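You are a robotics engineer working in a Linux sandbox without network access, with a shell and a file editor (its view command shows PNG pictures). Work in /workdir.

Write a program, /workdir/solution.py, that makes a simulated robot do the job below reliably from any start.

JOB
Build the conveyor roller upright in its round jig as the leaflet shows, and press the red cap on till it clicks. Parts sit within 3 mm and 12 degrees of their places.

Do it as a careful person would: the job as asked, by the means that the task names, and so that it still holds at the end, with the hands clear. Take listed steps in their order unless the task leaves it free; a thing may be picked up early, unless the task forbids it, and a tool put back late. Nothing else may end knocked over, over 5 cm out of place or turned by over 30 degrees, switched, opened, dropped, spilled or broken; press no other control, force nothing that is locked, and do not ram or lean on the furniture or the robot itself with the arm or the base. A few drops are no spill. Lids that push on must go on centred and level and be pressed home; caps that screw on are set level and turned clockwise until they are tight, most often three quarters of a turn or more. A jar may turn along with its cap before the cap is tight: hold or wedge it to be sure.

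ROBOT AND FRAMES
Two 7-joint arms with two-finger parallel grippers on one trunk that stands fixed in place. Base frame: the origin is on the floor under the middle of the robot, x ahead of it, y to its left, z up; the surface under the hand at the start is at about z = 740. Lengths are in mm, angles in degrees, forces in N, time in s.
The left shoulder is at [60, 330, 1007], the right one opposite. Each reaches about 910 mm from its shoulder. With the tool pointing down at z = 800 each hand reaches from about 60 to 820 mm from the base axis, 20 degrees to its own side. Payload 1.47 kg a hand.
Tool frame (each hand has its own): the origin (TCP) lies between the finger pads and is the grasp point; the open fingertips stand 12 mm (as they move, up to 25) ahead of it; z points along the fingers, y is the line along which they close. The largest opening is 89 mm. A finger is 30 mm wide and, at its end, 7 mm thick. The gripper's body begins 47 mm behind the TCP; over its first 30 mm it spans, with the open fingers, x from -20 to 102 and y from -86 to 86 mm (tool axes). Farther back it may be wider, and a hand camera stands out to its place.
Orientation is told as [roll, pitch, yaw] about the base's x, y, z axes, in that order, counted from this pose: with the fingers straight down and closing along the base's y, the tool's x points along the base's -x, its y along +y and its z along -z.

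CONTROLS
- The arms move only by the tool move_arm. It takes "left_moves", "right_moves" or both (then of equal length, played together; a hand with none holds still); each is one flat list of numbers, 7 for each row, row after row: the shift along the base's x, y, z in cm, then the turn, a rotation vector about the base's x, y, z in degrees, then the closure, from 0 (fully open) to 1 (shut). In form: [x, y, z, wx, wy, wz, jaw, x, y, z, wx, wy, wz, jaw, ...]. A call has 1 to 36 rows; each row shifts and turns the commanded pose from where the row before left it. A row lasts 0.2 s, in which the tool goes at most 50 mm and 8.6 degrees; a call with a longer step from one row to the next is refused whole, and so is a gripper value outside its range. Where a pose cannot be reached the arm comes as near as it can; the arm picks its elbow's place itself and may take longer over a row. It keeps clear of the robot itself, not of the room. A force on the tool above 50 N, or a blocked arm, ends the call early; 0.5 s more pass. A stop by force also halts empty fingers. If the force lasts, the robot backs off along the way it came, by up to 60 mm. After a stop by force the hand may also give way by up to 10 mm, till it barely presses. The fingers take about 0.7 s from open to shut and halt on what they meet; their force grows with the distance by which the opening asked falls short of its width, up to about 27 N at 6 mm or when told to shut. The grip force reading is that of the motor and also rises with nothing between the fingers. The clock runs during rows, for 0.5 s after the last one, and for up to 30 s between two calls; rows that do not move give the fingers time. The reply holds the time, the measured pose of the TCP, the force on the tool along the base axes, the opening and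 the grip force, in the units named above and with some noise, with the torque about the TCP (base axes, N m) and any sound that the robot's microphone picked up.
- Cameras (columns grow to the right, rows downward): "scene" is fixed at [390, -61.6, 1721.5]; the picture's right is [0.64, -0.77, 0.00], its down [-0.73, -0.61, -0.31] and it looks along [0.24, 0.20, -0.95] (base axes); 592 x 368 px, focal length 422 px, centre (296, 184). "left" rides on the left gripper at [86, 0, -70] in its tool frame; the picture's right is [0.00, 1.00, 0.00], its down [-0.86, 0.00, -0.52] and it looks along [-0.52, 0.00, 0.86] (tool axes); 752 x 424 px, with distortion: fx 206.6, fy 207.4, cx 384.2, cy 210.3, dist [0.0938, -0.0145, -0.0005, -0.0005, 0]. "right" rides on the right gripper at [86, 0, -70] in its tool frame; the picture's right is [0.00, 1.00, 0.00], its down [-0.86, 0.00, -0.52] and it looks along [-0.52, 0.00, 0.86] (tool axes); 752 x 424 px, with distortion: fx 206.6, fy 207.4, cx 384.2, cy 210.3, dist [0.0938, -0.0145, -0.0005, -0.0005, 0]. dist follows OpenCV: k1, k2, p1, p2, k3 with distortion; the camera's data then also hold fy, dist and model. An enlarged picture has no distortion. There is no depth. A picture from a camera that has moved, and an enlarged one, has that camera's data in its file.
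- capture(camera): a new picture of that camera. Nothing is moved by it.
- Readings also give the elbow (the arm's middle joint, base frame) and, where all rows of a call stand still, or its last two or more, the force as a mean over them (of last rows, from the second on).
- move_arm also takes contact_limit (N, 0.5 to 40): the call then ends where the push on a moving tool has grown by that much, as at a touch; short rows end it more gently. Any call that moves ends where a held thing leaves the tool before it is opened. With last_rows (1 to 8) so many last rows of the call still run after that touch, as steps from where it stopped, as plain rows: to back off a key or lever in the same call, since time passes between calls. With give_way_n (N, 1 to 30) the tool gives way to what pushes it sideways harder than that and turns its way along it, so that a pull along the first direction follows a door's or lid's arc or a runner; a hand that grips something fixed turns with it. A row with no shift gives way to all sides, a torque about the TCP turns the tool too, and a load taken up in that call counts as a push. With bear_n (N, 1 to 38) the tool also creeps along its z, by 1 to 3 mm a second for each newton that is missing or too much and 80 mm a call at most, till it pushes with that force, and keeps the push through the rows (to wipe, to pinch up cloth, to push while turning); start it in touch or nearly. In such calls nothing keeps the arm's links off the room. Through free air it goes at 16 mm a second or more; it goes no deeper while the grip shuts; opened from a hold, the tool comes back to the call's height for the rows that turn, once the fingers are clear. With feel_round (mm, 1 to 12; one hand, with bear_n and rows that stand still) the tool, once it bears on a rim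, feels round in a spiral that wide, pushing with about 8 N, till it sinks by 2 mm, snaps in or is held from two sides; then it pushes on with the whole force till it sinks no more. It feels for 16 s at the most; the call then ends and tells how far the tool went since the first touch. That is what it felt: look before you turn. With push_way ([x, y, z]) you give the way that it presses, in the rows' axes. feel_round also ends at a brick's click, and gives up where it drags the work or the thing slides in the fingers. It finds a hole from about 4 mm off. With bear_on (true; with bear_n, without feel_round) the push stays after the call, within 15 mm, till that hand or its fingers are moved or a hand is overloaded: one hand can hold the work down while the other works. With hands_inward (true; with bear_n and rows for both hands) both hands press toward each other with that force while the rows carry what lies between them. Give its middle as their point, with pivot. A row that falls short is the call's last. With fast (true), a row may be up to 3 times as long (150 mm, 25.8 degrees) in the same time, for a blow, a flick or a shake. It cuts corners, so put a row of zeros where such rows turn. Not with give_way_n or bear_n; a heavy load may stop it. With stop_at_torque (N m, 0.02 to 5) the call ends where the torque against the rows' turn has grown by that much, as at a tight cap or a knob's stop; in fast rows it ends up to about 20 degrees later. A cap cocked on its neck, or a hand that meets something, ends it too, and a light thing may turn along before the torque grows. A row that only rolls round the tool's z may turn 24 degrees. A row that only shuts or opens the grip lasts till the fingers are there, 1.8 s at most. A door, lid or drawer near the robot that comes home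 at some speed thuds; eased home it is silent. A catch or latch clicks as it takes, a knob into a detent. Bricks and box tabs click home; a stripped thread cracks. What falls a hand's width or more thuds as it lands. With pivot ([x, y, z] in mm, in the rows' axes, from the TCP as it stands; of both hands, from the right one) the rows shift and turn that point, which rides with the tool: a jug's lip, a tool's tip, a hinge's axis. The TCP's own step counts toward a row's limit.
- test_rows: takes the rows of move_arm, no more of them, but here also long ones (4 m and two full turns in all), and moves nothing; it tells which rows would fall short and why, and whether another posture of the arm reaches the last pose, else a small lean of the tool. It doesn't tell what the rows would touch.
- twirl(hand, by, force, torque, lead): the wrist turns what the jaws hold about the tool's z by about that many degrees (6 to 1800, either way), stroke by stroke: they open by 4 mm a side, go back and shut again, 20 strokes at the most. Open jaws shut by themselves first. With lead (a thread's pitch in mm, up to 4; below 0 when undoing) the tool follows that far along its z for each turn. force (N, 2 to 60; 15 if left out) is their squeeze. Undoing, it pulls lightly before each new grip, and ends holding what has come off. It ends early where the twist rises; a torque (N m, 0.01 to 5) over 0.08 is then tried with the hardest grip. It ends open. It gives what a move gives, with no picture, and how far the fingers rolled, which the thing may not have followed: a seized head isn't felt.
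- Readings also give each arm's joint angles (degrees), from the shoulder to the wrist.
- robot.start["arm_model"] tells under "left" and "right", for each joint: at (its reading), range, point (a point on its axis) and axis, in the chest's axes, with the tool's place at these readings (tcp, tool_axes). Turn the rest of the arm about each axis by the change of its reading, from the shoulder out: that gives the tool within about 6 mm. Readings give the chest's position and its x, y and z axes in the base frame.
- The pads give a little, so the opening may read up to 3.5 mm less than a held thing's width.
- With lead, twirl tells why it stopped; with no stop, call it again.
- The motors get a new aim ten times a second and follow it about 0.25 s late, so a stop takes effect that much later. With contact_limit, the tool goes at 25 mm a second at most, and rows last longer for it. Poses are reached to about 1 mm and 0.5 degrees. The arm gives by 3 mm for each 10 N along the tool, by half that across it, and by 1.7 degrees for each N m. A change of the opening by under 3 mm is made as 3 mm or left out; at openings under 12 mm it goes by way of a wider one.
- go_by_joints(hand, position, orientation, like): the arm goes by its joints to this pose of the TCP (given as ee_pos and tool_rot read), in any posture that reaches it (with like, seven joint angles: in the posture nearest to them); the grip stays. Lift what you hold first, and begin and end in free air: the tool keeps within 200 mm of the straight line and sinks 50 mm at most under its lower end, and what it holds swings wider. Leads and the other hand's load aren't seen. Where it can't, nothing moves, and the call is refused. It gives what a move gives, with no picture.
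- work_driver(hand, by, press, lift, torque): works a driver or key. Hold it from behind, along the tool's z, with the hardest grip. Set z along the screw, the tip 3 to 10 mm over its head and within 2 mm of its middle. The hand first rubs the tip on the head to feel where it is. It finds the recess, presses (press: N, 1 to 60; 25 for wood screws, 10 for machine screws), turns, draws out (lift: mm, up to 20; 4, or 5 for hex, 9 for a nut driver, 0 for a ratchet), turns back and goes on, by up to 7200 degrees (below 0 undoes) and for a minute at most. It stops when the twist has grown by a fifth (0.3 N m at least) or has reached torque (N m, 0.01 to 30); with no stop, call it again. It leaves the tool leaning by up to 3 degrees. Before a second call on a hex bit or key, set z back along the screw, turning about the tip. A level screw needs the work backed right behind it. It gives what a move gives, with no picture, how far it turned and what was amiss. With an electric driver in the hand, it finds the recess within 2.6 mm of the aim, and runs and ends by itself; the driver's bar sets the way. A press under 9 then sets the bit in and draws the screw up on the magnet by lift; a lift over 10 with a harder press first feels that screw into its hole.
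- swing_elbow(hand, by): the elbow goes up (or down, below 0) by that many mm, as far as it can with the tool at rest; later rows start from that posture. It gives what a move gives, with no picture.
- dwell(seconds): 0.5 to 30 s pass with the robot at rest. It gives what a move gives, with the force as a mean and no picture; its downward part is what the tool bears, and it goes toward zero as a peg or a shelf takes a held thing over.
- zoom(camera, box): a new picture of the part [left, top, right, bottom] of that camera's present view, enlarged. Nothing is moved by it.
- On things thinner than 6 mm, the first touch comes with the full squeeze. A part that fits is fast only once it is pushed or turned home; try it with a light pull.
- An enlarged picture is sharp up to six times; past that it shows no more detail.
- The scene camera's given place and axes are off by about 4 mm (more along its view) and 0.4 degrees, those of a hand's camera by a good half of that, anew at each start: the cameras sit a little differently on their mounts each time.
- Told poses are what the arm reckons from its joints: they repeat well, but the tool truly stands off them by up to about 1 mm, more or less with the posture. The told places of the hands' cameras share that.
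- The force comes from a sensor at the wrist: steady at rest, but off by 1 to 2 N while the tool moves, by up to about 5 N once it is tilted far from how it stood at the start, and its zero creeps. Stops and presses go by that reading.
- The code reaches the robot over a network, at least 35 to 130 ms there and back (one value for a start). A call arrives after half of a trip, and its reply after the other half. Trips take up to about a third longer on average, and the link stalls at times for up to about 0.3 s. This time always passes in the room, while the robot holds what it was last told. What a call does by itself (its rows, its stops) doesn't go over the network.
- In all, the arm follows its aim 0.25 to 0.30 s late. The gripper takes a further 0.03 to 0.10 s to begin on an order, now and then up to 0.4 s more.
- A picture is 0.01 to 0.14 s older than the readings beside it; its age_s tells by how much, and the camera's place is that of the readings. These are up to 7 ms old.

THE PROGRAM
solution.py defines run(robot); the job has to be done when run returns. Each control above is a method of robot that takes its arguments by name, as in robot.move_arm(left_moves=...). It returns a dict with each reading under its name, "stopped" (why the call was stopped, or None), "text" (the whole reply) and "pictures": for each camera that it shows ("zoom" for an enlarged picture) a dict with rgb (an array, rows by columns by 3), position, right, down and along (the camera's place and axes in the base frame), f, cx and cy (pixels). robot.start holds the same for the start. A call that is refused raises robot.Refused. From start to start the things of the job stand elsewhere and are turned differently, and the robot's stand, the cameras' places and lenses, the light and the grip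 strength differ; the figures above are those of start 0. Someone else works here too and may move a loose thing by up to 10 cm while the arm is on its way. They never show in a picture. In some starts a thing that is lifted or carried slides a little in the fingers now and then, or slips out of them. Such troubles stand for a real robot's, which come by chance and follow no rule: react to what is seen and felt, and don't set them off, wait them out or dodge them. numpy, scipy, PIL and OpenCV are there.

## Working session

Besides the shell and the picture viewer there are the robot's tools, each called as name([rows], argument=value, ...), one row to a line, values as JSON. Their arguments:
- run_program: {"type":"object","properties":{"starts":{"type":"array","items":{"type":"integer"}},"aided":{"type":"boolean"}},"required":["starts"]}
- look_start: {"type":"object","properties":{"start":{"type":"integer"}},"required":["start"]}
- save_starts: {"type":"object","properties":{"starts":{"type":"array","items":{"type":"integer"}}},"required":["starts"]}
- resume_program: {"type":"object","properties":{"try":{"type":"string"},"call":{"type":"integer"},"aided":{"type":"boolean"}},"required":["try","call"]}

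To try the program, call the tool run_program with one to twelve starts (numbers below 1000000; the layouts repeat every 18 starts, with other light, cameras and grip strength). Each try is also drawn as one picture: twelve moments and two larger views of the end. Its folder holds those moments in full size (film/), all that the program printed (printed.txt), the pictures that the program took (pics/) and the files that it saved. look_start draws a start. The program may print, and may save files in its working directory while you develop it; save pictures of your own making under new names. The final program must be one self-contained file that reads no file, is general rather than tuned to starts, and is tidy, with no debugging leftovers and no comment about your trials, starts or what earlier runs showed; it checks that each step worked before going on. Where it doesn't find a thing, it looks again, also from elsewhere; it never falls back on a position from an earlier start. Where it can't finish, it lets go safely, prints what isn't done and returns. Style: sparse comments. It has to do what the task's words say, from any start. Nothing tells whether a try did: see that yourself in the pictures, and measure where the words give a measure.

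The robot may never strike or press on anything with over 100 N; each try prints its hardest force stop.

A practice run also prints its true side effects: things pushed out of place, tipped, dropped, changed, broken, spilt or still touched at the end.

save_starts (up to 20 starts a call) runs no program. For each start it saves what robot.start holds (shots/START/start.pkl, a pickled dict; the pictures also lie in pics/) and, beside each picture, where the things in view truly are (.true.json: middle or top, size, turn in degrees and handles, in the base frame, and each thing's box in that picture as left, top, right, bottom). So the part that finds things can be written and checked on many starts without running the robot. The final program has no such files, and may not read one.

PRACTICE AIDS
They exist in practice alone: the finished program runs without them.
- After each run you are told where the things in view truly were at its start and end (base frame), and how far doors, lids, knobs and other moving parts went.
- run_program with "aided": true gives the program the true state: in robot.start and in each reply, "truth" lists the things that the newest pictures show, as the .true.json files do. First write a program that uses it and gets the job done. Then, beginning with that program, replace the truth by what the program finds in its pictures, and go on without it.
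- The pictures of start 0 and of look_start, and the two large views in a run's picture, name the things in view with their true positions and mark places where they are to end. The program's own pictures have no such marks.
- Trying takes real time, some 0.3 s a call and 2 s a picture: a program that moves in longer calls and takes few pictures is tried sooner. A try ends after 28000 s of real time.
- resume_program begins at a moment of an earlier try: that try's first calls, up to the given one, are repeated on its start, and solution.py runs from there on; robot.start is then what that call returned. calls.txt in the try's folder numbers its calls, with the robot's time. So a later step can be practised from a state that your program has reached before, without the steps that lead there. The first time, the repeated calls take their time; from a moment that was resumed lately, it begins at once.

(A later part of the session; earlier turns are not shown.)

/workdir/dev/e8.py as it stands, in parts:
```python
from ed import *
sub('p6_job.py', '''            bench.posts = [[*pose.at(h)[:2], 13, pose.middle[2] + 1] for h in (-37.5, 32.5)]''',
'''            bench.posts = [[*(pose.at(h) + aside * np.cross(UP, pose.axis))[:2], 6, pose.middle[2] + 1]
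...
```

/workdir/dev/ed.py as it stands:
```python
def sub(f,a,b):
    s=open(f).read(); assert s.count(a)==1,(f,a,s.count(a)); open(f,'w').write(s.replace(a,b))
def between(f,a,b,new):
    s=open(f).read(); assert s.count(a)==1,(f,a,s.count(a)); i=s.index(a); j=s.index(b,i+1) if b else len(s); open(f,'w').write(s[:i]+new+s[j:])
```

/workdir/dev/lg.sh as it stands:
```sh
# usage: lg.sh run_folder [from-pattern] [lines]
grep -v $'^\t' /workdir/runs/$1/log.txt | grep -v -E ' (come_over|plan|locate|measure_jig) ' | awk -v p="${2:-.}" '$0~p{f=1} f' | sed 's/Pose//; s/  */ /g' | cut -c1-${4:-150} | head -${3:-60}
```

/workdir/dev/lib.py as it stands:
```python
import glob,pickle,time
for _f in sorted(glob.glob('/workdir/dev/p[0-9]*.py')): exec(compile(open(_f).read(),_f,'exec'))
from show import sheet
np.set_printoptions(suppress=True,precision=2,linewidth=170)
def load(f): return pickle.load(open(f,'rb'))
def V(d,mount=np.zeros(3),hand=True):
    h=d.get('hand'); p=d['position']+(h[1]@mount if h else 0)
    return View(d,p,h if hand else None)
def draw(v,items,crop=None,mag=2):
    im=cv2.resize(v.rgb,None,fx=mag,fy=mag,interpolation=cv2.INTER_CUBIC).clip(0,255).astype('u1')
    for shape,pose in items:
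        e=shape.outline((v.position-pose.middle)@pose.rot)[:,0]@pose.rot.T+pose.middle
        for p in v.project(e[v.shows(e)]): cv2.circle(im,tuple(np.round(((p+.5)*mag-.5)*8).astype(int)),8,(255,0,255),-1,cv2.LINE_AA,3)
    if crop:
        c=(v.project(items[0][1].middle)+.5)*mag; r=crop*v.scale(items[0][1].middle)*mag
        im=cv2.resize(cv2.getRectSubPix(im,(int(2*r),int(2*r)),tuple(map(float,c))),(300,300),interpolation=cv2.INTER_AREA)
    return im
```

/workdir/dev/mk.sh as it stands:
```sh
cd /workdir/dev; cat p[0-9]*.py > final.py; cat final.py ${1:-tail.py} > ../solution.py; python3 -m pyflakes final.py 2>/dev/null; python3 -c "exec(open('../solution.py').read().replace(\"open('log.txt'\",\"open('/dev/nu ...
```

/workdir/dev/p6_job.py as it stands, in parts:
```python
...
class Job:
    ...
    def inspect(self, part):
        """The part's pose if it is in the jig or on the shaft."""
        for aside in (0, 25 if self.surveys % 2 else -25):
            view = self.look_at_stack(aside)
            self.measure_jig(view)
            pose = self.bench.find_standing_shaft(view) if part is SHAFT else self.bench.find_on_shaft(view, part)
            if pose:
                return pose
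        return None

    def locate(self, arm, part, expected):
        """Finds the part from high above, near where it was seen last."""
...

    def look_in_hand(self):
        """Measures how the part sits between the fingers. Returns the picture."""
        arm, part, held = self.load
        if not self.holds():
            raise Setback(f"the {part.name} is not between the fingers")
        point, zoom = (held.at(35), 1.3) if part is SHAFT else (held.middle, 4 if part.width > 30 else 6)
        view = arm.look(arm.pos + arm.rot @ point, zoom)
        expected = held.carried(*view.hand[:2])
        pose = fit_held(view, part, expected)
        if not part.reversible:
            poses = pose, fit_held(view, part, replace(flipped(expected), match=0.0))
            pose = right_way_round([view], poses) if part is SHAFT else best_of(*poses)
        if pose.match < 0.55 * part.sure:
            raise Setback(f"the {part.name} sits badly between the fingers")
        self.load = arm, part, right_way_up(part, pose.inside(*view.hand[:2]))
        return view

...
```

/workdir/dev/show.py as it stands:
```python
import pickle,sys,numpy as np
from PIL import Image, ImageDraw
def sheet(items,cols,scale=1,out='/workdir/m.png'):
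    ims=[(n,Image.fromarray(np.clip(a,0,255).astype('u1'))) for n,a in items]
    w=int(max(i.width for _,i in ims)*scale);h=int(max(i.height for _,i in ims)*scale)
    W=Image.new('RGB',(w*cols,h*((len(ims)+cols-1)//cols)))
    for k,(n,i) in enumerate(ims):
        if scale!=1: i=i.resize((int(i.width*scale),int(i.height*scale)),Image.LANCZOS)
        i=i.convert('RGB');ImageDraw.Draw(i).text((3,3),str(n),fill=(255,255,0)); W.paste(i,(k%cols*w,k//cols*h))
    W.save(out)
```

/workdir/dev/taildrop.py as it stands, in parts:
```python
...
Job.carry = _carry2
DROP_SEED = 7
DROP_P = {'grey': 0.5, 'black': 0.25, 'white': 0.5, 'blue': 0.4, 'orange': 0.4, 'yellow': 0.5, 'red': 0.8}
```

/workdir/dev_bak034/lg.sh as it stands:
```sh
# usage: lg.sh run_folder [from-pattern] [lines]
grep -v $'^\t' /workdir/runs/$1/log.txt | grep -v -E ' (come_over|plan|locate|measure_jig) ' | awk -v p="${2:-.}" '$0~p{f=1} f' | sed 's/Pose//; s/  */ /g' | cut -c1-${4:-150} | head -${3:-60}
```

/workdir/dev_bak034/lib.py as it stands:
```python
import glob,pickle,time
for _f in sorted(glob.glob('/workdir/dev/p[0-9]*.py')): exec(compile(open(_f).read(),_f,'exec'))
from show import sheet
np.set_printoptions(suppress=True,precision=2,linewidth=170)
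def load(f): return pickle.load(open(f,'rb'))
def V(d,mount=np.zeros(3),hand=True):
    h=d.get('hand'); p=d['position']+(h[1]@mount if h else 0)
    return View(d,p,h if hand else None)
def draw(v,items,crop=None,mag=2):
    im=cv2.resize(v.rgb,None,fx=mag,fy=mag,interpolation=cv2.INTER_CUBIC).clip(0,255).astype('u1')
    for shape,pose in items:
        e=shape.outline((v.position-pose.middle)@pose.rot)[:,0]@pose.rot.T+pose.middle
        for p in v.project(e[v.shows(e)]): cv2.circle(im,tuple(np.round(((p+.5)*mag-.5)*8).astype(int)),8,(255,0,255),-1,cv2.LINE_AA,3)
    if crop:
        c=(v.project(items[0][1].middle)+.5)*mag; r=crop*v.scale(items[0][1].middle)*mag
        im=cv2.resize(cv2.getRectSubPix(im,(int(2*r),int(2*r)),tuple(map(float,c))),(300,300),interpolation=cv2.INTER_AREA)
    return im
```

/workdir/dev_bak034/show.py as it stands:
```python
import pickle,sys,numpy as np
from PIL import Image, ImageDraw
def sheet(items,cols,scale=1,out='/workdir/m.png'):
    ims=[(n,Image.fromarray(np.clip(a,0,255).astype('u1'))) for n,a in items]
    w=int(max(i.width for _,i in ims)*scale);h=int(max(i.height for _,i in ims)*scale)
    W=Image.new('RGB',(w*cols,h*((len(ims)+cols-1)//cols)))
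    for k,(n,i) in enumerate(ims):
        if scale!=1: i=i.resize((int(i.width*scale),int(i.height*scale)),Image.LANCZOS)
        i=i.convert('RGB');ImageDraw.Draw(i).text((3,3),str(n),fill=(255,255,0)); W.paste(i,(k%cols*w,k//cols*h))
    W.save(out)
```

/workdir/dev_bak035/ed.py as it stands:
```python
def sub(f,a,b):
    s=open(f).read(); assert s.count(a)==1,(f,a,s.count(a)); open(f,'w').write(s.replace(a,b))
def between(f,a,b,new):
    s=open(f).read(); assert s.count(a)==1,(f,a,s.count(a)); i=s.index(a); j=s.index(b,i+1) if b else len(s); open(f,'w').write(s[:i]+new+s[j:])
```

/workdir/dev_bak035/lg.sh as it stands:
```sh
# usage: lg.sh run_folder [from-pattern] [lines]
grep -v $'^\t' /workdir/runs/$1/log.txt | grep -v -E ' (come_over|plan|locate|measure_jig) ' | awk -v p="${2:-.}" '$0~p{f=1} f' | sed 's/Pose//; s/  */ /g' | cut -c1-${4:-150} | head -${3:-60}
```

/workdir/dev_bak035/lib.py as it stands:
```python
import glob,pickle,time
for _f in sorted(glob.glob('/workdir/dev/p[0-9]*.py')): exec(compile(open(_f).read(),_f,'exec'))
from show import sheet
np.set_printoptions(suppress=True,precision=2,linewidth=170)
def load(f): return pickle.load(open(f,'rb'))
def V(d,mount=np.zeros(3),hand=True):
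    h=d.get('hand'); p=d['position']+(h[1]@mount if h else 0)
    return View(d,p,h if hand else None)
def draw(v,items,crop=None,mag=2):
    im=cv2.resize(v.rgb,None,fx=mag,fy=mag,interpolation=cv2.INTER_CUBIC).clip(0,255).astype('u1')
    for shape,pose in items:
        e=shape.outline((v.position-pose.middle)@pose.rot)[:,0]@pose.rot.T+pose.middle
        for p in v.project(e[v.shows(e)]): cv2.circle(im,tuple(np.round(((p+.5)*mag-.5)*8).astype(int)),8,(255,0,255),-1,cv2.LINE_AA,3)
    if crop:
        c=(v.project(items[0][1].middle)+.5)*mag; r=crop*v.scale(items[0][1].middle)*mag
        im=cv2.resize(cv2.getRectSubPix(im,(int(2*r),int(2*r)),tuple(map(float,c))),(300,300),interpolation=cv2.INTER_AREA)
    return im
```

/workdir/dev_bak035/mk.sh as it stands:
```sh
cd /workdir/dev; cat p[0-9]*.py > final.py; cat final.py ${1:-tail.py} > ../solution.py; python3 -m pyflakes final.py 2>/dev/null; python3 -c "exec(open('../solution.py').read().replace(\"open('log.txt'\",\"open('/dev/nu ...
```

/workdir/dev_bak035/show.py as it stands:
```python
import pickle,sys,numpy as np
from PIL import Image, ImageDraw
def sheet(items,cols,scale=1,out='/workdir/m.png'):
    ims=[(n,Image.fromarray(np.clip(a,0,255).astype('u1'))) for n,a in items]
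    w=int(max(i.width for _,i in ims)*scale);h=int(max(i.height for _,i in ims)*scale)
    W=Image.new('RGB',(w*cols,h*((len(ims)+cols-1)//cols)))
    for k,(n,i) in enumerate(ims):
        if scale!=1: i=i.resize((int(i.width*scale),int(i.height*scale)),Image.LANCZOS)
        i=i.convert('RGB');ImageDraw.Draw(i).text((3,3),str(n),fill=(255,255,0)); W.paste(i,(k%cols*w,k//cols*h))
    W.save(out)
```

```bash
cat /tmp/bash_jobs.1000/6cdf615897cb/std*
```

```text
real	12m35.013s
user	12m30.386s
sys	0m5.139s
152
old [103  29   2   1   0   0   0   0   0  17]
17 0.3 [97 23 11  7  0  0  0  0  0 14] [('/033_start58', 5, np.int64(0), np.int64(9)), ('/033_start75', 4, np.int64(1), np.int64(3)), ('/033_start75', 5, np.int64(0), np.int64(9)), ('/033_start76', 4, np.int64(1), np.int64(9)), ('/033_start76', 5, np.int64(0), np.int64(9)), ('/033_start79', 4, np.int64(1), np.int64(3)), ('034_start109', 11, np.int64(9), np.int64(9)), ('034_start109', 17, np.int64(9), np.int64(3)), ('034_start109', 21, np.int64(9), np.int64(3)), ('034_start109', 22, np.int64(9), np.int64(9)), ('034_start109', 27, np.int64(2), np.int64(9)), ('034_start109', 33, np.int64(9), np.int64(3)), ('034_start109', 39, np.int64(9), np.int64(9)), ('/034_start93', 4, np.int64(1), np.int64(9)), ('/034_start93', 5, np.int64(0), np.int64(9)), ('/034_start94', 4, np.int64(1), np.int64(9)), ('/034_start94', 5, np.int64(0), np.int64(3)), ('/035_start93', 4, np.int64(0), np.int64(9)), ('/035_start93', 5, np.int64(0), np.int64(9)), ('/035_start94', 4, np.int64(1), np.int64(3)), ('/035_start94', 5, np.int64(0), np.int64(9))]
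21 0.2 [59 27 25  4  0  0  0  0  0 37] [('/033_start58', 4, np.int64(1), np.int64(9)), ('/033_start58', 5, np.int64(0), np.int64(9)), ('/033_start72', 4, np.int64(1), np.int64(9)), ('/033_start75', 4, np.int64(1), np.int64(9)), ('/033_start75', 5, np.int64(0), np.int64(9)), ('/033_start76', 4, np.int64(1), np.int64(9)), ('/033_start76', 5, np.int64(0), np.int64(9)), ('/033_start78', 4, np.int64(1), np.int64(9)), ('/033_start79', 4, np.int64(1), np.int64(9)), ('/033_start79', 5, np.int64(0), np.int64(9)), ('/033_start91', 4, np.int64(1), np.int64(9)), ('/033_start92', 4, np.int64(1), np.int64(3)), ('034_start109', 10, np.int64(9), np.int64(3)), ('034_start109', 11, np.int64(9), np.int64(9)), ('034_start109', 17, np.int64(9), np.int64(9)), ('034_start109', 22, np.int64(9), np.int64(9)), ('034_start109', 27, np.int64(2), np.int64(9)), ('034_start109', 32, np.int64(3), np.int64(3)), ('034_start109', 33, np.int64(9), np.int64(9)), ('034_start109', 39, np.int64(9), np.int64(9)), ('034_start110', 4, np.int64(1), np.int64(9)), ('/034_start90', 4, np.int64(1), np.int64(9)), ('/034_start93', 4, np.int64(1), np.int64(9)), ('/034_start93', 5, np.int64(0), np.int64(9)), ('/034_start94', 4, np.int64(1), np.int64(9)), ('/034_start94', 5, np.int64(0), np.int64(9)), ('/034_start96', 4, np.int64(1), np.int64(9)), ('/034_start97', 4, np.int64(1), np.int64(9)), ('035_start109', 10, np.int64(1), np.int64(9)), ('/035_start90', 4, np.int64(0), np.int64(9)), ('/035_start91', 5, np.int64(0), np.int64(9)), ('/035_start91', 11, np.int64(0), np.int64(9)), ('/035_start92', 4, np.int64(1), np.int64(9)), ('/035_start93', 4, np.int64(0), np.int64(9)), ('/035_start93', 5, np.int64(0), np.int64(9)), ('/035_start93', 11, np.int64(0), np.int64(9)), ('/035_start94', 4, np.int64(1), np.int64(9)), ('/035_start94',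 5, np.int64(0), np.int64(9)), ('/035_start94', 11, np.int64(9), np.int64(9)), ('/035_start94', 31, np.int64(9), np.int64(9))]
21 0.4 [100  17  15   1   0   0   0   0   0  19] [('/033_start58', 4, np.int64(1), np.int64(9)), ('/033_start58', 5, np.int64(0), np.int64(9)), ('/033_start75', 4, np.int64(1), np.int64(9)), ('/033_start75', 5, np.int64(0), np.int64(9)), ('/033_start76', 4, np.int64(1), np.int64(9)), ('/033_start76', 5, np.int64(0), np.int64(9)), ('/033_start79', 4, np.int64(1), np.int64(9)), ('034_start109', 10, np.int64(9), np.int64(3)), ('034_start109', 21, np.int64(9), np.int64(9)), ('034_start109', 22, np.int64(9), np.int64(9)), ('034_start109', 27, np.int64(2), np.int64(9)), ('034_start109', 39, np.int64(9), np.int64(9)), ('/034_start93', 4, np.int64(1), np.int64(9)), ('/034_start93', 5, np.int64(0), np.int64(9)), ('/034_start94', 4, np.int64(1), np.int64(9)), ('/034_start94', 5, np.int64(0), np.int64(9)), ('/034_start97', 4, np.int64(1), np.int64(9)), ('/035_start93', 4, np.int64(0), np.int64(9)), ('/035_start94', 4, np.int64(1), np.int64(9)), ('/035_start94', 5, np.int64(0), np.int64(9))]
```

```bash
cd /workdir/dev && cat > e9.py <<'EOF'
from ed import *
f='p6_job.py'
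sub(f,"    def look_in_hand(self):\n","    def look_in_hand(self, first=False):\n")
sub(f,"        if not part.reversible:\n            poses = pose,","        if first and not part.reversible:\n            poses = pose,")
sub(f,"            return None\n        self.look_in_hand()\n","            return None\n        self.look_in_hand(first=True)\n")
EOF
python3 e9.py; sed -i "s/^DROP_SEED = 7/DROP_SEED = 11/; s/^DROP_P = .*/DROP_P = {'black': 0.3, 'white': 0.4, 'blue': 0.4, 'orange': 0.4, 'yellow': 0.5, 'red': 0.8}/" taildrop.py; sh mk.sh taildrop.py
```

```text
(no output)
```

run_program(starts=[108,111,112,113,114,115,127,128], aided=true)

```text
start 108: the program ran to its end; ended at 707 s after 432 calls; force stops 0; side effects: none; picture: runs/036_start108/film.png
truly, at the start (base frame, mm): round roller jig middle [709.0, 32.0, 766.0], turned -38.0 degrees; six-sided roller shaft middle [600.0, -11.0, 767.0], turned -100.0 degrees; black conveyor wheel middle [588.0, 185.0, 753.0], turned 178.0 degrees; long white spacer middle [561.0, 131.0, 764.0], turned -30.0 degrees; black conveyor wheel middle [668.0, 326.0, 753.0], turned -9.0 degrees; short blue spacer middle [560.0, -2.0, 757.0], turned -66.0 degrees; black conveyor wheel middle [724.0, 240.0, 753.0], turned -76.0 degrees; orange drive gear middle [698.0, -197.0, 754.0], turned -39.0 degrees; yellow bearing bush middle [643.0, -101.0, 753.0], turned 134.0 degrees; red retaining cap middle [541.0, -271.0, 753.0], turned -119.0 degrees
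truly, at the end (base frame, mm): round roller jig middle [709.0, 32.0, 766.0], turned -38.0 degrees; six-sided roller shaft middle [709.0, 32.0, 847.0], turned -11.0 degrees; black conveyor wheel middle [709.0, 32.0, 798.0], turned -68.0 degrees; long white spacer middle [709.0, 32.0, 823.0], turned -40.0 degrees; black conveyor wheel middle [710.0, 32.0, 884.0], turned -11.0 degrees; short blue spacer middle [709.0, 32.0, 866.0], turned -77.0 degrees; black conveyor wheel middle [710.0, 32.0, 848.0], turned -72.0 degrees; orange drive gear middle [709.0, 32.0, 899.0], turned -17.0 degrees; yellow bearing bush middle [710.0, 32.0, 914.0], turned 144.0 degrees; red retaining cap middle [709.0, 32.0, 929.0], turned -99.0 degrees; plate cassette middle [140.0, 610.0, 979.0], turned -90.0 degrees
Setback: dropped on purpose.
Setback: the right hand was stopped: stopped in row 6 (right hand): the held thing left the tool; the commanded pose is now the measured one.

start 111: the program ran to its end; ended at 685 s after 407 calls; force stops 0; side effects: none; picture: runs/036_start111/film.png
truly, at the start (base frame, mm): round roller jig middle [698.0, 46.0, 766.0], turned -179.0 degrees; six-sided roller shaft middle [600.0, -11.0, 767.0], turned -94.0 degrees; black conveyor wheel middle [654.0, 166.0, 753.0], turned 178.0 degrees; long white spacer middle [701.0, -33.0, 764.0], turned 54.0 degrees; black conveyor wheel middle [564.0, 247.0, 753.0], turned -144.0 degrees; short blue spacer middle [792.0, -255.0, 757.0], turned 101.0 degrees; black conveyor wheel middle [687.0, 290.0, 753.0], turned 142.0 degrees; orange drive gear middle [570.0, -207.0, 754.0], turned -12.0 degrees; yellow bearing bush middle [577.0, -309.0, 753.0], turned 37.0 degrees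; red retaining cap middle [781.0, -130.0, 753.0], turned 57.0 degrees; roller kit board middle [675.0, -10.0, 754.0], turned -90.0 degrees
truly, at the end (base frame, mm): round roller jig middle [698.0, 46.0, 766.0], turned -179.0 degrees; six-sided roller shaft middle [698.0, 46.0, 847.0], turned 1.0 degrees; black conveyor wheel middle [698.0, 46.0, 798.0], turned -180.0 degrees; long white spacer middle [698.0, 46.0, 823.0], turned 5.0 degrees; black conveyor wheel middle [698.0, 46.0, 848.0], turned -117.0 degrees; short blue spacer middle [698.0, 46.0, 866.0], turned 122.0 degrees; black conveyor wheel middle [698.0, 46.0, 884.0], turned 122.0 degrees; orange drive gear middle [698.0, 46.0, 899.0], turned -1.0 degrees; yellow bearing bush middle [698.0, 46.0, 914.0], turned 57.0 degrees; red retaining cap middle [698.0, 46.0, 929.0], turned 72.0 degrees
Setback: dropped on purpose.

start 112: the program ran to its end; ended at 1008 s after 510 calls; force stops 0; side effects: none; picture: runs/036_start112/film.png
truly, at the start (base frame, mm): round roller jig middle [649.0, -244.0, 766.0], turned -118.0 degrees; six-sided roller shaft middle [650.0, 39.0, 767.0], turned -35.0 degrees; black conveyor wheel middle [579.0, 78.0, 753.0], turned -10.0 degrees; long white spacer middle [795.0, -255.0, 764.0], turned 76.0 degrees; black conveyor wheel middle [740.0, 222.0, 753.0], turned -56.0 degrees; short blue spacer middle [598.0, -20.0, 757.0], turned -30.0 degrees; black conveyor wheel middle [567.0, 198.0, 751.0], turned 160.0 degrees; orange drive gear middle [599.0, -120.0, 754.0], turned 80.0 degrees; yellow bearing bush middle [842.0, -195.0, 753.0], turned -17.0 degrees; red retaining cap middle [718.0, 71.0, 753.0], turned 30.0 degrees;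 roller kit board middle [725.0, 40.0, 754.0], turned -90.0 degrees
truly, at the end (base frame, mm): round roller jig middle [649.0, -244.0, 766.0], turned -118.0 degrees; six-sided roller shaft middle [649.0, -244.0, 847.0], turned -69.0 degrees; black conveyor wheel middle [559.0, -21.0, 749.0], turned -17.0 degrees; long white spacer middle [649.0, -244.0, 823.0], turned 26.0 degrees; black conveyor wheel middle [649.0, -244.0, 848.0], turned -129.0 degrees; short blue spacer middle [599.0, -69.0, 757.0], turned -34.0 degrees; black conveyor wheel middle [649.0, -244.0, 798.0], turned 171.0 degrees; orange drive gear middle [599.0, -120.0, 754.0], turned 80.0 degrees; yellow bearing bush middle [842.0, -195.0, 753.0], turned -17.0 degrees; red retaining cap middle [718.0, 71.0, 753.0], turned 30.0 degrees
Setback: dropped on purpose.
Setback: the black wheel is no longer under the hand.
Setback: the black wheel is not where it was seen.
Setback: the black wheel is not where it was seen.
Setback: the black wheel is not where it was seen.
Setback: the black wheel is not where it was seen.
Setback: the black wheel is not where it was seen.
Setback: the black wheel is no longer under the hand.
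Setback: the black wheel is not where it was seen.
Setback: the black wheel is not where it was seen.
Setback: the black wheel is not where it was seen.
Setback: dropped on purpose.
Not done: blue spacer, black wheel, orange gear, yellow bush, red cap.

start 113: the program ran to its end; ended at 756 s after 446 calls; force stops 0; side effects: none; picture: runs/036_start113/film.png
truly, at the start (base frame, mm): round roller jig middle [650.0, 49.0, 766.0], turned 96.0 degrees; six-sided roller shaft middle [550.0, -11.0, 767.0], turned -95.0 degrees; black conveyor wheel middle [487.0, 180.0, 753.0], turned 52.0 degrees; long white spacer middle [512.0, -106.0, 764.0], turned -169.0 degrees; black conveyor wheel middle [614.0, 185.0, 753.0], turned -13.0 degrees; short blue spacer middle [714.0, -145.0, 757.0], turned 63.0 degrees; black conveyor wheel middle [621.0, 276.0, 753.0], turned 139.0 degrees; orange drive gear middle [607.0, -299.0, 754.0], turned 164.0 degrees; yellow bearing bush middle [746.0, -43.0, 753.0], turned -58.0 degrees; red retaining cap middle [549.0, -216.0, 753.0], turned 50.0 degrees; roller kit board middle [625.0, -10.0, 754.0], turned -90.0 degrees
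truly, at the end (base frame, mm): round roller jig middle [650.0, 49.0, 766.0], turned 96.0 degrees; six-sided roller shaft middle [650.0, 49.0, 847.0], turned 1.0 degrees; black conveyor wheel middle [651.0, 49.0, 848.0], turned 60.0 degrees; long white spacer middle [650.0, 50.0, 823.0], turned -148.0 degrees; black conveyor wheel middle [650.0, 49.0, 798.0], turned 1.0 degrees; short blue spacer middle [650.0, 49.0, 866.0], turned 73.0 degrees; black conveyor wheel middle [651.0, 49.0, 884.0], turned 122.0 degrees; orange drive gear middle [650.0, 49.0, 899.0], turned 177.0 degrees; yellow bearing bush middle [650.0, 49.0, 914.0], turned -58.0 degrees; red retaining cap middle [650.0, 49.0, 929.0], turned 63.0 degrees
Setback: dropped on purpose.
Setback: dropped on purpose.

start 114: the program ran to its end; ended at 846 s after 513 calls; force stops 0; side effects: none; picture: runs/036_start114/film.png
truly, at the start (base frame, mm): round roller jig middle [664.0, 53.0, 766.0], turned -66.0 degrees; six-sided roller shaft middle [550.0, -11.0, 767.0], turned -100.0 degrees; black conveyor wheel middle [673.0, 177.0, 753.0], turned -7.0 degrees; long white spacer middle [718.0, -93.0, 764.0], turned 88.0 degrees; black conveyor wheel middle [550.0, 259.0, 753.0], turned 7.0 degrees; short blue spacer middle [639.0, -179.0, 757.0], turned 113.0 degrees; black conveyor wheel middle [493.0, -44.0, 753.0], turned -140.0 degrees; orange drive gear middle [478.0, -228.0, 754.0], turned 116.0 degrees; yellow bearing bush middle [495.0, -168.0, 753.0], turned 83.0 degrees; red retaining cap middle [577.0, -223.0, 753.0], turned 162.0 degrees; roller kit board middle [625.0, -10.0, 754.0], turned -90.0 degrees
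truly, at the end (base frame, mm): round roller jig middle [664.0, 53.0, 766.0], turned -66.0 degrees; six-sided roller shaft middle [664.0, 53.0, 847.0], turned 1.0 degrees; black conveyor wheel middle [664.0, 53.0, 798.0], turned 1.0 degrees; long white spacer middle [665.0, 53.0, 823.0], turned 102.0 degrees; black conveyor wheel middle [664.0, 53.0, 884.0], turned 1.0 degrees; short blue spacer middle [664.0, 53.0, 866.0], turned 123.0 degrees; black conveyor wheel middle [665.0, 53.0, 848.0], turned -119.0 degrees; orange drive gear middle [664.0, 53.0, 899.0], turned 179.0 degrees; yellow bearing bush middle [665.0, 53.0, 914.0], turned 83.0 degrees; red retaining cap middle [664.0, 53.0, 929.0], turned 167.0 degrees
Setback: the left hand was stopped: stopped in row 6 (left hand): the held thing left the tool; the commanded pose is now the measured one.
Setback: the right arm finds no way to [ 488. -169. 1012.].
Setback: dropped on purpose.

start 115: the program ran to its end; ended at 817 s after 484 calls; force stops 0; side effects: none; picture: runs/036_start115/film.png
truly, at the start (base frame, mm): round roller jig middle [678.0, -71.0, 766.0], turned 178.0 degrees; six-sided roller shaft middle [600.0, -11.0, 767.0], turned -87.0 degrees; black conveyor wheel middle [626.0, 310.0, 753.0], turned -121.0 degrees; long white spacer middle [794.0, -201.0, 764.0], turned -176.0 degrees; black conveyor wheel middle [732.0, 109.0, 753.0], turned -54.0 degrees; short blue spacer middle [790.0, -79.0, 757.0], turned 140.0 degrees; black conveyor wheel middle [559.0, 229.0, 753.0], turned 25.0 degrees; orange drive gear middle [778.0, -260.0, 754.0], turned 156.0 degrees; yellow bearing bush middle [559.0, -76.0, 753.0], turned -57.0 degrees; red retaining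 cap middle [754.0, -94.0, 753.0], turned 179.0 degrees; roller kit board middle [675.0, -10.0, 754.0], turned -90.0 degrees
truly, at the end (base frame, mm): round roller jig middle [678.0, -71.0, 766.0], turned 178.0 degrees; six-sided roller shaft middle [678.0, -71.0, 847.0], turned -9.0 degrees; black conveyor wheel middle [678.0, -71.0, 884.0], turned -129.0 degrees; long white spacer middle [678.0, -71.0, 823.0], turned -165.0 degrees; black conveyor wheel middle [678.0, -71.0, 798.0], turned -67.0 degrees; short blue spacer middle [678.0, -71.0, 866.0], turned 69.0 degrees; black conveyor wheel middle [678.0, -71.0, 848.0], turned -7.0 degrees; orange drive gear middle [678.0, -71.0, 899.0], turned 171.0 degrees; yellow bearing bush middle [678.0, -71.0, 914.0], turned -136.0 degrees; red retaining cap middle [678.0, -71.0, 929.0], turned 90.0 degrees
Setback: dropped on purpose.
Setback: dropped on purpose.

start 127: the program ran to its end; ended at 687 s after 408 calls; force stops 0; side effects: none; picture: runs/036_start127/film.png
truly, at the start (base frame, mm): round roller jig middle [639.0, -45.0, 766.0], turned 152.0 degrees; six-sided roller shaft middle [550.0, -11.0, 767.0], turned -91.0 degrees; black conveyor wheel middle [550.0, 131.0, 753.0], turned -56.0 degrees; long white spacer middle [669.0, 67.0, 764.0], turned -69.0 degrees; black conveyor wheel middle [754.0, -117.0, 753.0], turned 164.0 degrees; short blue spacer middle [462.0, -164.0, 751.0], turned 98.0 degrees; black conveyor wheel middle [583.0, 238.0, 753.0], turned 104.0 degrees; orange drive gear middle [573.0, -178.0, 754.0], turned 97.0 degrees; yellow bearing bush middle [469.0, -238.0, 751.0], turned -107.0 degrees; red retaining cap middle [477.0, 49.0, 753.0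], turned 65.0 degrees; roller kit board middle [625.0, -10.0, 754.0], turned -90.0 degrees
truly, at the end (base frame, mm): round roller jig middle [639.0, -45.0, 766.0], turned 152.0 degrees; six-sided roller shaft middle [639.0, -45.0, 847.0], turned -10.0 degrees; black conveyor wheel middle [639.0, -45.0, 848.0], turned -70.0 degrees; long white spacer middle [640.0, -45.0, 823.0], turned -68.0 degrees; black conveyor wheel middle [639.0, -45.0, 798.0], turned 111.0 degrees; short blue spacer middle [639.0, -45.0, 866.0], turned 98.0 degrees; black conveyor wheel middle [639.0, -45.0, 884.0], turned 108.0 degrees; orange drive gear middle [640.0, -45.0, 899.0], turned 110.0 degrees; yellow bearing bush middle [639.0, -45.0, 914.0], turned -96.0 degrees; red retaining cap middle [639.0, -45.0, 929.0], turned 45.0 degrees

start 128: the program ran to its end; ended at 956 s after 555 calls; force stops 0; side effects: none; picture: runs/036_start128/film.png
truly, at the start (base frame, mm): round roller jig middle [679.0, 67.0, 766.0], turned 150.0 degrees; six-sided roller shaft middle [550.0, -11.0, 767.0], turned -107.0 degrees; black conveyor wheel middle [634.0, 265.0, 753.0], turned 154.0 degrees; long white spacer middle [706.0, -176.0, 764.0], turned -70.0 degrees; black conveyor wheel middle [548.0, 245.0, 753.0], turned 122.0 degrees; short blue spacer middle [736.0, -221.0, 757.0], turned -56.0 degrees; black conveyor wheel middle [494.0, 65.0, 753.0], turned 15.0 degrees; orange drive gear middle [464.0, -11.0, 751.0], turned -11.0 degrees; yellow bearing bush middle [670.0, -112.0, 753.0], turned -38.0 degrees; red retaining cap middle [718.0, -128.0, 753.0], turned -153.0 degrees; roller kit board middle [625.0, -10.0, 754.0], turned -90.0 degrees
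truly, at the end (base frame, mm): round roller jig middle [679.0, 67.0, 766.0], turned 150.0 degrees; six-sided roller shaft middle [679.0, 67.0, 847.0], turned 11.0 degrees; black conveyor wheel middle [679.0, 67.0, 848.0], turned 132.0 degrees; long white spacer middle [679.0, 67.0, 823.0], turned -61.0 degrees; black conveyor wheel middle [679.0, 67.0, 884.0], turned 131.0 degrees; short blue spacer middle [679.0, 67.0, 866.0], turned -36.0 degrees; black conveyor wheel middle [679.0, 67.0, 798.0], turned 12.0 degrees; orange drive gear middle [679.0, 67.0, 899.0], turned -49.0 degrees; yellow bearing bush middle [679.0, 67.0, 914.0], turned -28.0 degrees; red retaining cap middle [665.0, 16.0, 753.0], turned -132.0 degrees
Setback: dropped on purpose.
Setback: dropped on purpose.
Setback: no hand can get at the red cap.
Setback: no hand can get at the red cap.
Setback: no hand can get at the red cap.
Setback: no hand can get at the red cap.
Setback: no hand can get at the red cap.
Setback: no hand can get at the red cap.
Setback: no hand can get at the red cap.
Setback: no hand can get at the red cap.
Setback: no hand can get at the red cap.
Not done: red cap.
```

```bash
cd /workdir/dev && grep -c -E 'ELBOW|leant|NOPASS|BUG|refused' ../runs/036_*/log.txt; grep -h -E 'ELBOW|leant|NOPASS|BUG|refused' ../runs/036_*/log.txt | cut -c1-170 | head -30; echo; sh lg.sh 036_start112 DROPPED 22 175 | cut -d' ' -f3- ; grep -P '^\t.*wheel' ../runs/036_start112/log.txt | head -24;  sh lg.sh 036_start128 'DROPPED red' 14 175 | cut -d' ' -f3- ;
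```

```text
../runs/036_start108/log.txt:0
../runs/036_start111/log.txt:0
../runs/036_start112/log.txt:0
../runs/036_start113/log.txt:0
../runs/036_start114/log.txt:14
../runs/036_start115/log.txt:12
../runs/036_start127/log.txt:6
../runs/036_start128/log.txt:0
 603.5  706        refused go_by_joints it found no way there; nothing moved [ 488. -169. 1012.] [ 123.   93. -115.  147.   91.   64.  -28.]
 611.5  713        refused go_by_joints it found no way there; nothing moved [ 488. -169. 1012.] [ 123.   93. -115.  147.   91.   64.  -28.]
 619.5  719        refused go_by_joints it found no way there; nothing moved [ 495. -188. 1011.] [ 121.   87. -115.  145.   87.   61.  -28.]
 619.5  719        refused go_by_joints it found no way there; nothing moved [ 491. -179. 1011.] [ 122.   90. -115.  146.   89.   62.  -28.]
 619.5  719        refused go_by_joints it found no way there; nothing moved [ 488. -169. 1012.] [ 123.   93. -115.  147.   91.   64.  -28.]
 620.6  720       refused go_by_joints it found no way there; nothing moved [-101. -269. 1012.] [ -0.  83.   8. 145.   6.  58.   3.]
 655.1  752        refused go_by_joints it found no way there; nothing moved [-160. -277. 1012.] [ -0.  95.   8. 147.   6.  65.   4.]
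 655.1  752        refused go_by_joints it found no way there; nothing moved [ 487. -168. 1012.] [ 123.   95. -115.  147.   92.   65.  -28.]
 656.8  753        ELBOW go_by_joints right [-49.2, -424.1, 1266.9] [32.6, -38.1, -22.7, 146.4, 21.2, 69.1, 7.4]
 658.1  754        ELBOW go_by_joints right [-27.1, -384.1, 1286.9] [22.5, -29.5, -18.1, 140.2, 23.6, 91.6, 26.1]
 662.4  757        refused go_by_joints it found no way there; nothing moved [ 487. -168. 1012.] [ 123.   95. -115.  147.   92.   65.  -28.]
 670.8  763        refused go_by_joints it found no way there; nothing moved [ 474. -179. 1012.] [ 121.   87. -118.  145.   82.   69.  -23.]
 670.8  763        refused go_by_joints it found no way there; nothing moved [ 481. -173. 1012.] [ 122.   91. -117.  146.   87.   67.  -26.]
 670.8  763        refused go_by_joints it found no way there; nothing moved [ 487. -168. 1012.] [ 123.   95. -115.  147.   92.   65.  -28.]
 422.1  512       ELBOW move_arm left [210.0, 387.8, 1258.0] [-30.6, 23.5, 29.6, 122.2, -151.0, 11.5, 140.9]
 423.8  514       ELBOW move_arm left [210.0, 387.8, 1258.0] [-30.6, 23.5, 29.6, 122.2, -151.0, 11.4, 140.9]
 425.0  514       ELBOW move_arm left [210.0, 387.8, 1258.0] [-30.4, 23.5, 29.5, 122.2, -150.8, 11.5, 140.7]
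 427.8  516       ELBOW move_arm left [234.0, 404.9, 1236.9] [-31.5, 30.5, 31.1, 122.1, -154.9, 17.8, 141.9]
 430.7  519       ELBOW move_arm left [239.1, 408.9, 1231.0] [-31.8, 32.1, 31.3, 121.9, -155.8, 18.9, 142.0]
 431.5  520       ELBOW move_arm left [237.1, 408.0, 1232.8] [-31.8, 31.5, 31.4, 122.2, -155.6, 18.8, 142.0]
 432.8  521       ELBOW move_arm left [237.1, 408.0, 1232.8] [-31.8, 31.6, 31.4, 122.2, -155.6, 18.8, 142.0]
 434.2  523       ELBOW move_arm left [237.1, 408.0, 1232.8] [-31.8, 31.6, 31.4, 122.2, -155.5, 18.7, 141.9]
 436.2  525       ELBOW move_arm left [209.9, 391.9, 1257.1] [-32.1, 23.9, 31.2, 122.3, -149.7, 11.9, 139.0]
 672.0  769       NOPASS right [22.3, 30.5, 1.5, 101.2, 1.8, 43.8, -27.5] [604.4, -85.3, 823.6] [-161.1, -75.1, -7.0] [684.2, 47.9, 808.7] [179.8, 0.0, 7.9] [684.2, 47.9,
 758.1  888       NOPASS right [2.2, 54.6, 9.1, 69.9, 49.7, 52.1, -103.8] [753.3, -101.1, 825.5] [-109.2, -91.7, -47.5] [649.1, -67.6, 970.0] [161.0, -14.1, 69.8] [672.7,
 761.8  893        refused go_by_joints it found no way there; nothing moved [ 649.  -68. 1014.] [ 31.  13.  -2. 108. -56.  33.  81.]
 535.8  637       NOPASS right [26.0, 13.1, 2.5, 167.2, 28.8, -47.3, -0.4] [461.6, -237.8, 823.4] [165.1, 0.0, 71.8] [646.6, 74.9, 811.7] [-169.8, -29.9, -35.0] [646.6, 7
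 539.3  643        refused go_by_joints it found no way there; nothing moved [ 647.   75. 1015.] [37. 31. -1. 74. -7. 52. 19.]
 539.3  643        refused go_by_joints it found no way there; nothing moved [ 586. -100. 1120.] [ 38.  -7.  -2. 123.  91. -11. -72.]
 539.3  643        refused go_by_joints it found no way there; nothing moved [ 619.   42. 1151.] [ 37.   6.  -2. 107.  59.  10. -42.]

269 DROPPED black wheel [572. 35. 855.]
269 thread !! Setback('dropped on purpose') 
269 free_hands
272 survey
289 take_stock -> board [574.9, -350.7] [876.3, 390.1] 746.0
289 add black wheel True
304 approach black wheel ([581.9, -15.0, 753.2] tilt 2.1@-23 spin 0.0 m 0.22)
331 approach -> [([574.8, -14.3, 756.4] tilt 24.8@164 spin 22.2 m 0.37), Reach(left [569.0, -13.0, 777.0] az 350 lean 47 cost 20)] 
331 pick black wheel ([574.8, -14.3, 756.4] tilt 24.8@164 spin 22.2 m 0.37) Reach(left [569.0, -13.0, 777.0] az 350 lean 47 cost 20)
334 refine !! Setback('the black wheel is no longer under the hand') 
334 free_hands
337 survey
349 take_stock -> board [574.7, -310.3] [876.4, 390.2] 746.0
349 add black wheel True
361 approach black wheel ([568.7, 199.1, 752.8] tilt 1.7@95 spin 60.0 m 0.39)
371 approach -> [([567.1, 198.1, 750.0] tilt 14.1@-178 spin 39.6 m 0.69), Reach(left [561.0, 198.0, 771.0] az 360 lean 47 cost 33)] 
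371 pick black wheel ([567.1, 198.1, 750.0] tilt 14.1@-178 spin 39.6 m 0.69) Reach(left [561.0, 198.0, 771.0] az 360 lean 47 cost 33)
373 refine -> ([567.5, 197.8, 750.5] tilt 14.7@-179 spin 37.6 m 0.70) 
382 pick -> ([567.5, 197.8, 750.5] tilt 14.7@-179 spin 37.6 m 0.70) 
382 put_aside
382 way_down -> Reach(left [744.0, -25.0, 775.0] az 360 lean 32 cost 8) 
394 put_aside -> ([744.7, -25.5, 753.0] tilt 0.2@-126 spin 38.4 m 1.00) 
		black wheel Pose([740.0, 220.1, 753.1] tilt 6.5@-118 spin 59.9 m 0.43)
		black wheel Pose([579.8, 76.4, 753.1] tilt 5.0@-75 spin 0.1 m 0.40)
		black wheel Pose([567.2, 197.2, 753.2] tilt 2.8@-37 spin 59.9 m 0.39)
		black wheel Pose([740.6, 219.9, 753.3] tilt 6.8@-107 spin 59.9 m 0.46)
		black wheel Pose([567.4, 197.5, 753.4] tilt 5.6@-18 spin 0.1 m 0.44)
		black wheel Pose([581.9, -15.0, 753.2] tilt 2.1@-23 spin 0.0 m 0.22)
		black wheel Pose([741.2, 222.3, 753.1] tilt 4.1@-18 spin 0.0 m 0.44)
		black wheel Pose([568.7, 199.1, 752.8] tilt 1.7@95 spin 60.0 m 0.39)
		black wheel Pose([572.6, -16.5, 752.8] tilt 4.2@154 spin 0.0 m 0.28)
		black wheel Pose([574.3, -12.3, 752.7] tilt 2.7@117 spin 60.0 m 0.21)
		black wheel Pose([572.0, -16.6, 752.9] tilt 4.4@163 spin 60.0 m 0.26)
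		black wheel Pose([582.2, -14.3, 753.3] tilt 1.8@-27 spin 0.0 m 0.22)
		black wheel Pose([572.2, -16.7, 753.0] tilt 4.0@145 spin 0.0 m 0.28)
		black wheel Pose([574.7, -12.7, 752.8] tilt 2.7@105 spin 60.0 m 0.22)
		black wheel Pose([572.1, -17.0, 753.0] tilt 4.6@142 spin 0.1 m 0.26)
		black wheel Pose([581.4, -15.7, 753.3] tilt 2.7@-26 spin 0.0 m 0.21)
		black wheel Pose([572.3, -17.0, 752.9] tilt 4.2@157 spin 60.0 m 0.27)
808 DROPPED red cap [637. 10. 933.]
808 thread !! Setback('dropped on purpose') 
808 free_hands
810 survey
822 take_stock -> board [475.0, -359.3] [777.8, 338.0] 746.1
822 add red cap True
830 approach red cap ([665.6, 13.4, 752.9] tilt 1.3@-84 spin 60.0 m 0.57)
842 approach -> [([664.9, 15.5, 753.1] tilt 0.0@-97 spin 59.9 m 0.85), None] 
842 make_room red cap ([664.9, 15.5, 753.1] tilt 0.0@-97 spin 59.9 m 0.85)
842 make_room !! Setback('no hand can get at the red cap') 
842 free_hands
842 survey
852 take_stock -> board [475.5, -359.7] [777.5, 338.3] 746.1
852 add red cap True
```

```bash
cd /workdir/dev && grep -n -E 'locate|view' ../runs/036_start112/log.txt | sed -n 1,200p | grep -E 'locate' | cut -c1-140 | head -8; cat > t_prop2.py <<'EOF'
from lib import *
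ims=[]
vs=load(f'/workdir/runs/036_start112/views.pkl')
ns=[n for n,v in enumerate(vs) if 215<v['t']<300]
print([(n,vs[n]['t'],round(vs[n]['f'])) for n in ns])
for n in ns[:6]:
        v=V(vs[n]); im=v.rgb.astype('u1').copy(); cv2.putText(im,f'{n}',(10,40),0,1.2,(255,0,255),2); ims.append(cv2.resize(im,(564,318)))
print([t for t in vs[ns[5]]['truth'] if 'wheel' in t['name']])
cv2.imwrite('/workdir/dev/o.png',np.vstack([np.hstack(ims[i:i+3]) for i in (0,3)])[...,::-1])
EOF
python3 t_prop2.py
```

```text
22:  78.9  125    locate -> Pose([650.6, 40.6, 760.0] tilt 90.0@-89 spin 0.9 m 0.29) 
43: 161.2  240    locate -> Pose([579.7, 78.0, 753.0] tilt 0.0@114 spin 52.6 m 0.69) 
76: 231.3  322    locate -> Pose([574.8, -14.3, 756.4] tilt 24.8@164 spin 22.2 m 0.37) 
103: 279.6  367    locate -> Pose([567.1, 198.1, 750.0] tilt 14.1@-178 spin 39.6 m 0.69) 
116: 324.4  401    locate -> Pose([744.8, -25.3, 753.0] tilt 0.0@-46 spin 43.1 m 0.69) 
138: 393.5  468    locate -> Pose([795.7, -255.2, 764.1] tilt 0.0@-121 spin 60.0 m 0.83) 
158: 456.3  528    locate -> Pose([740.6, 222.4, 753.1] tilt 0.0@47 spin 3.6 m 0.69) 
178: 520.0  597    locate -> Pose([599.3, -21.7, 757.0] tilt 0.0@101 spin 59.8 m 0.61) 
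[(20, 216.5, 760), (21, 223.3, 760), (22, 231.3, 636), (23, 231.3, 944), (24, 249.4, 842), (25, 257.6, 410), (26, 262.8, 410), (27, 268.8, 760), (28, 274.2, 760), (29, 279.6, 636), (30, 279.6, 943), (31, 290.3, 842)]
[{'name': 'black conveyor wheel', 'centre': [574.0, -14.0, 759.0], 'size': [50.0, 50.0, 14.0], 'yaw': -35.0, 'tilt': 40, 'foot_top_z': [734.0, 784.0]}, {'name': 'black conveyor wheel', 'centre': [740.0, 222.0, 753.0], 'size': [50.0, 50.0, 14.0], 'yaw': -56.0, 'tilt': 0, 'foot_top_z': [746.0, 760.0]}, {'name': 'black conveyor wheel', 'centre': [567.0, 198.0, 751.0], 'size': [50.0, 50.0, 14.0], 'yaw': 160.0, 'tilt': 15, 'foot_top_z': [736.0, 766.0]}]
```

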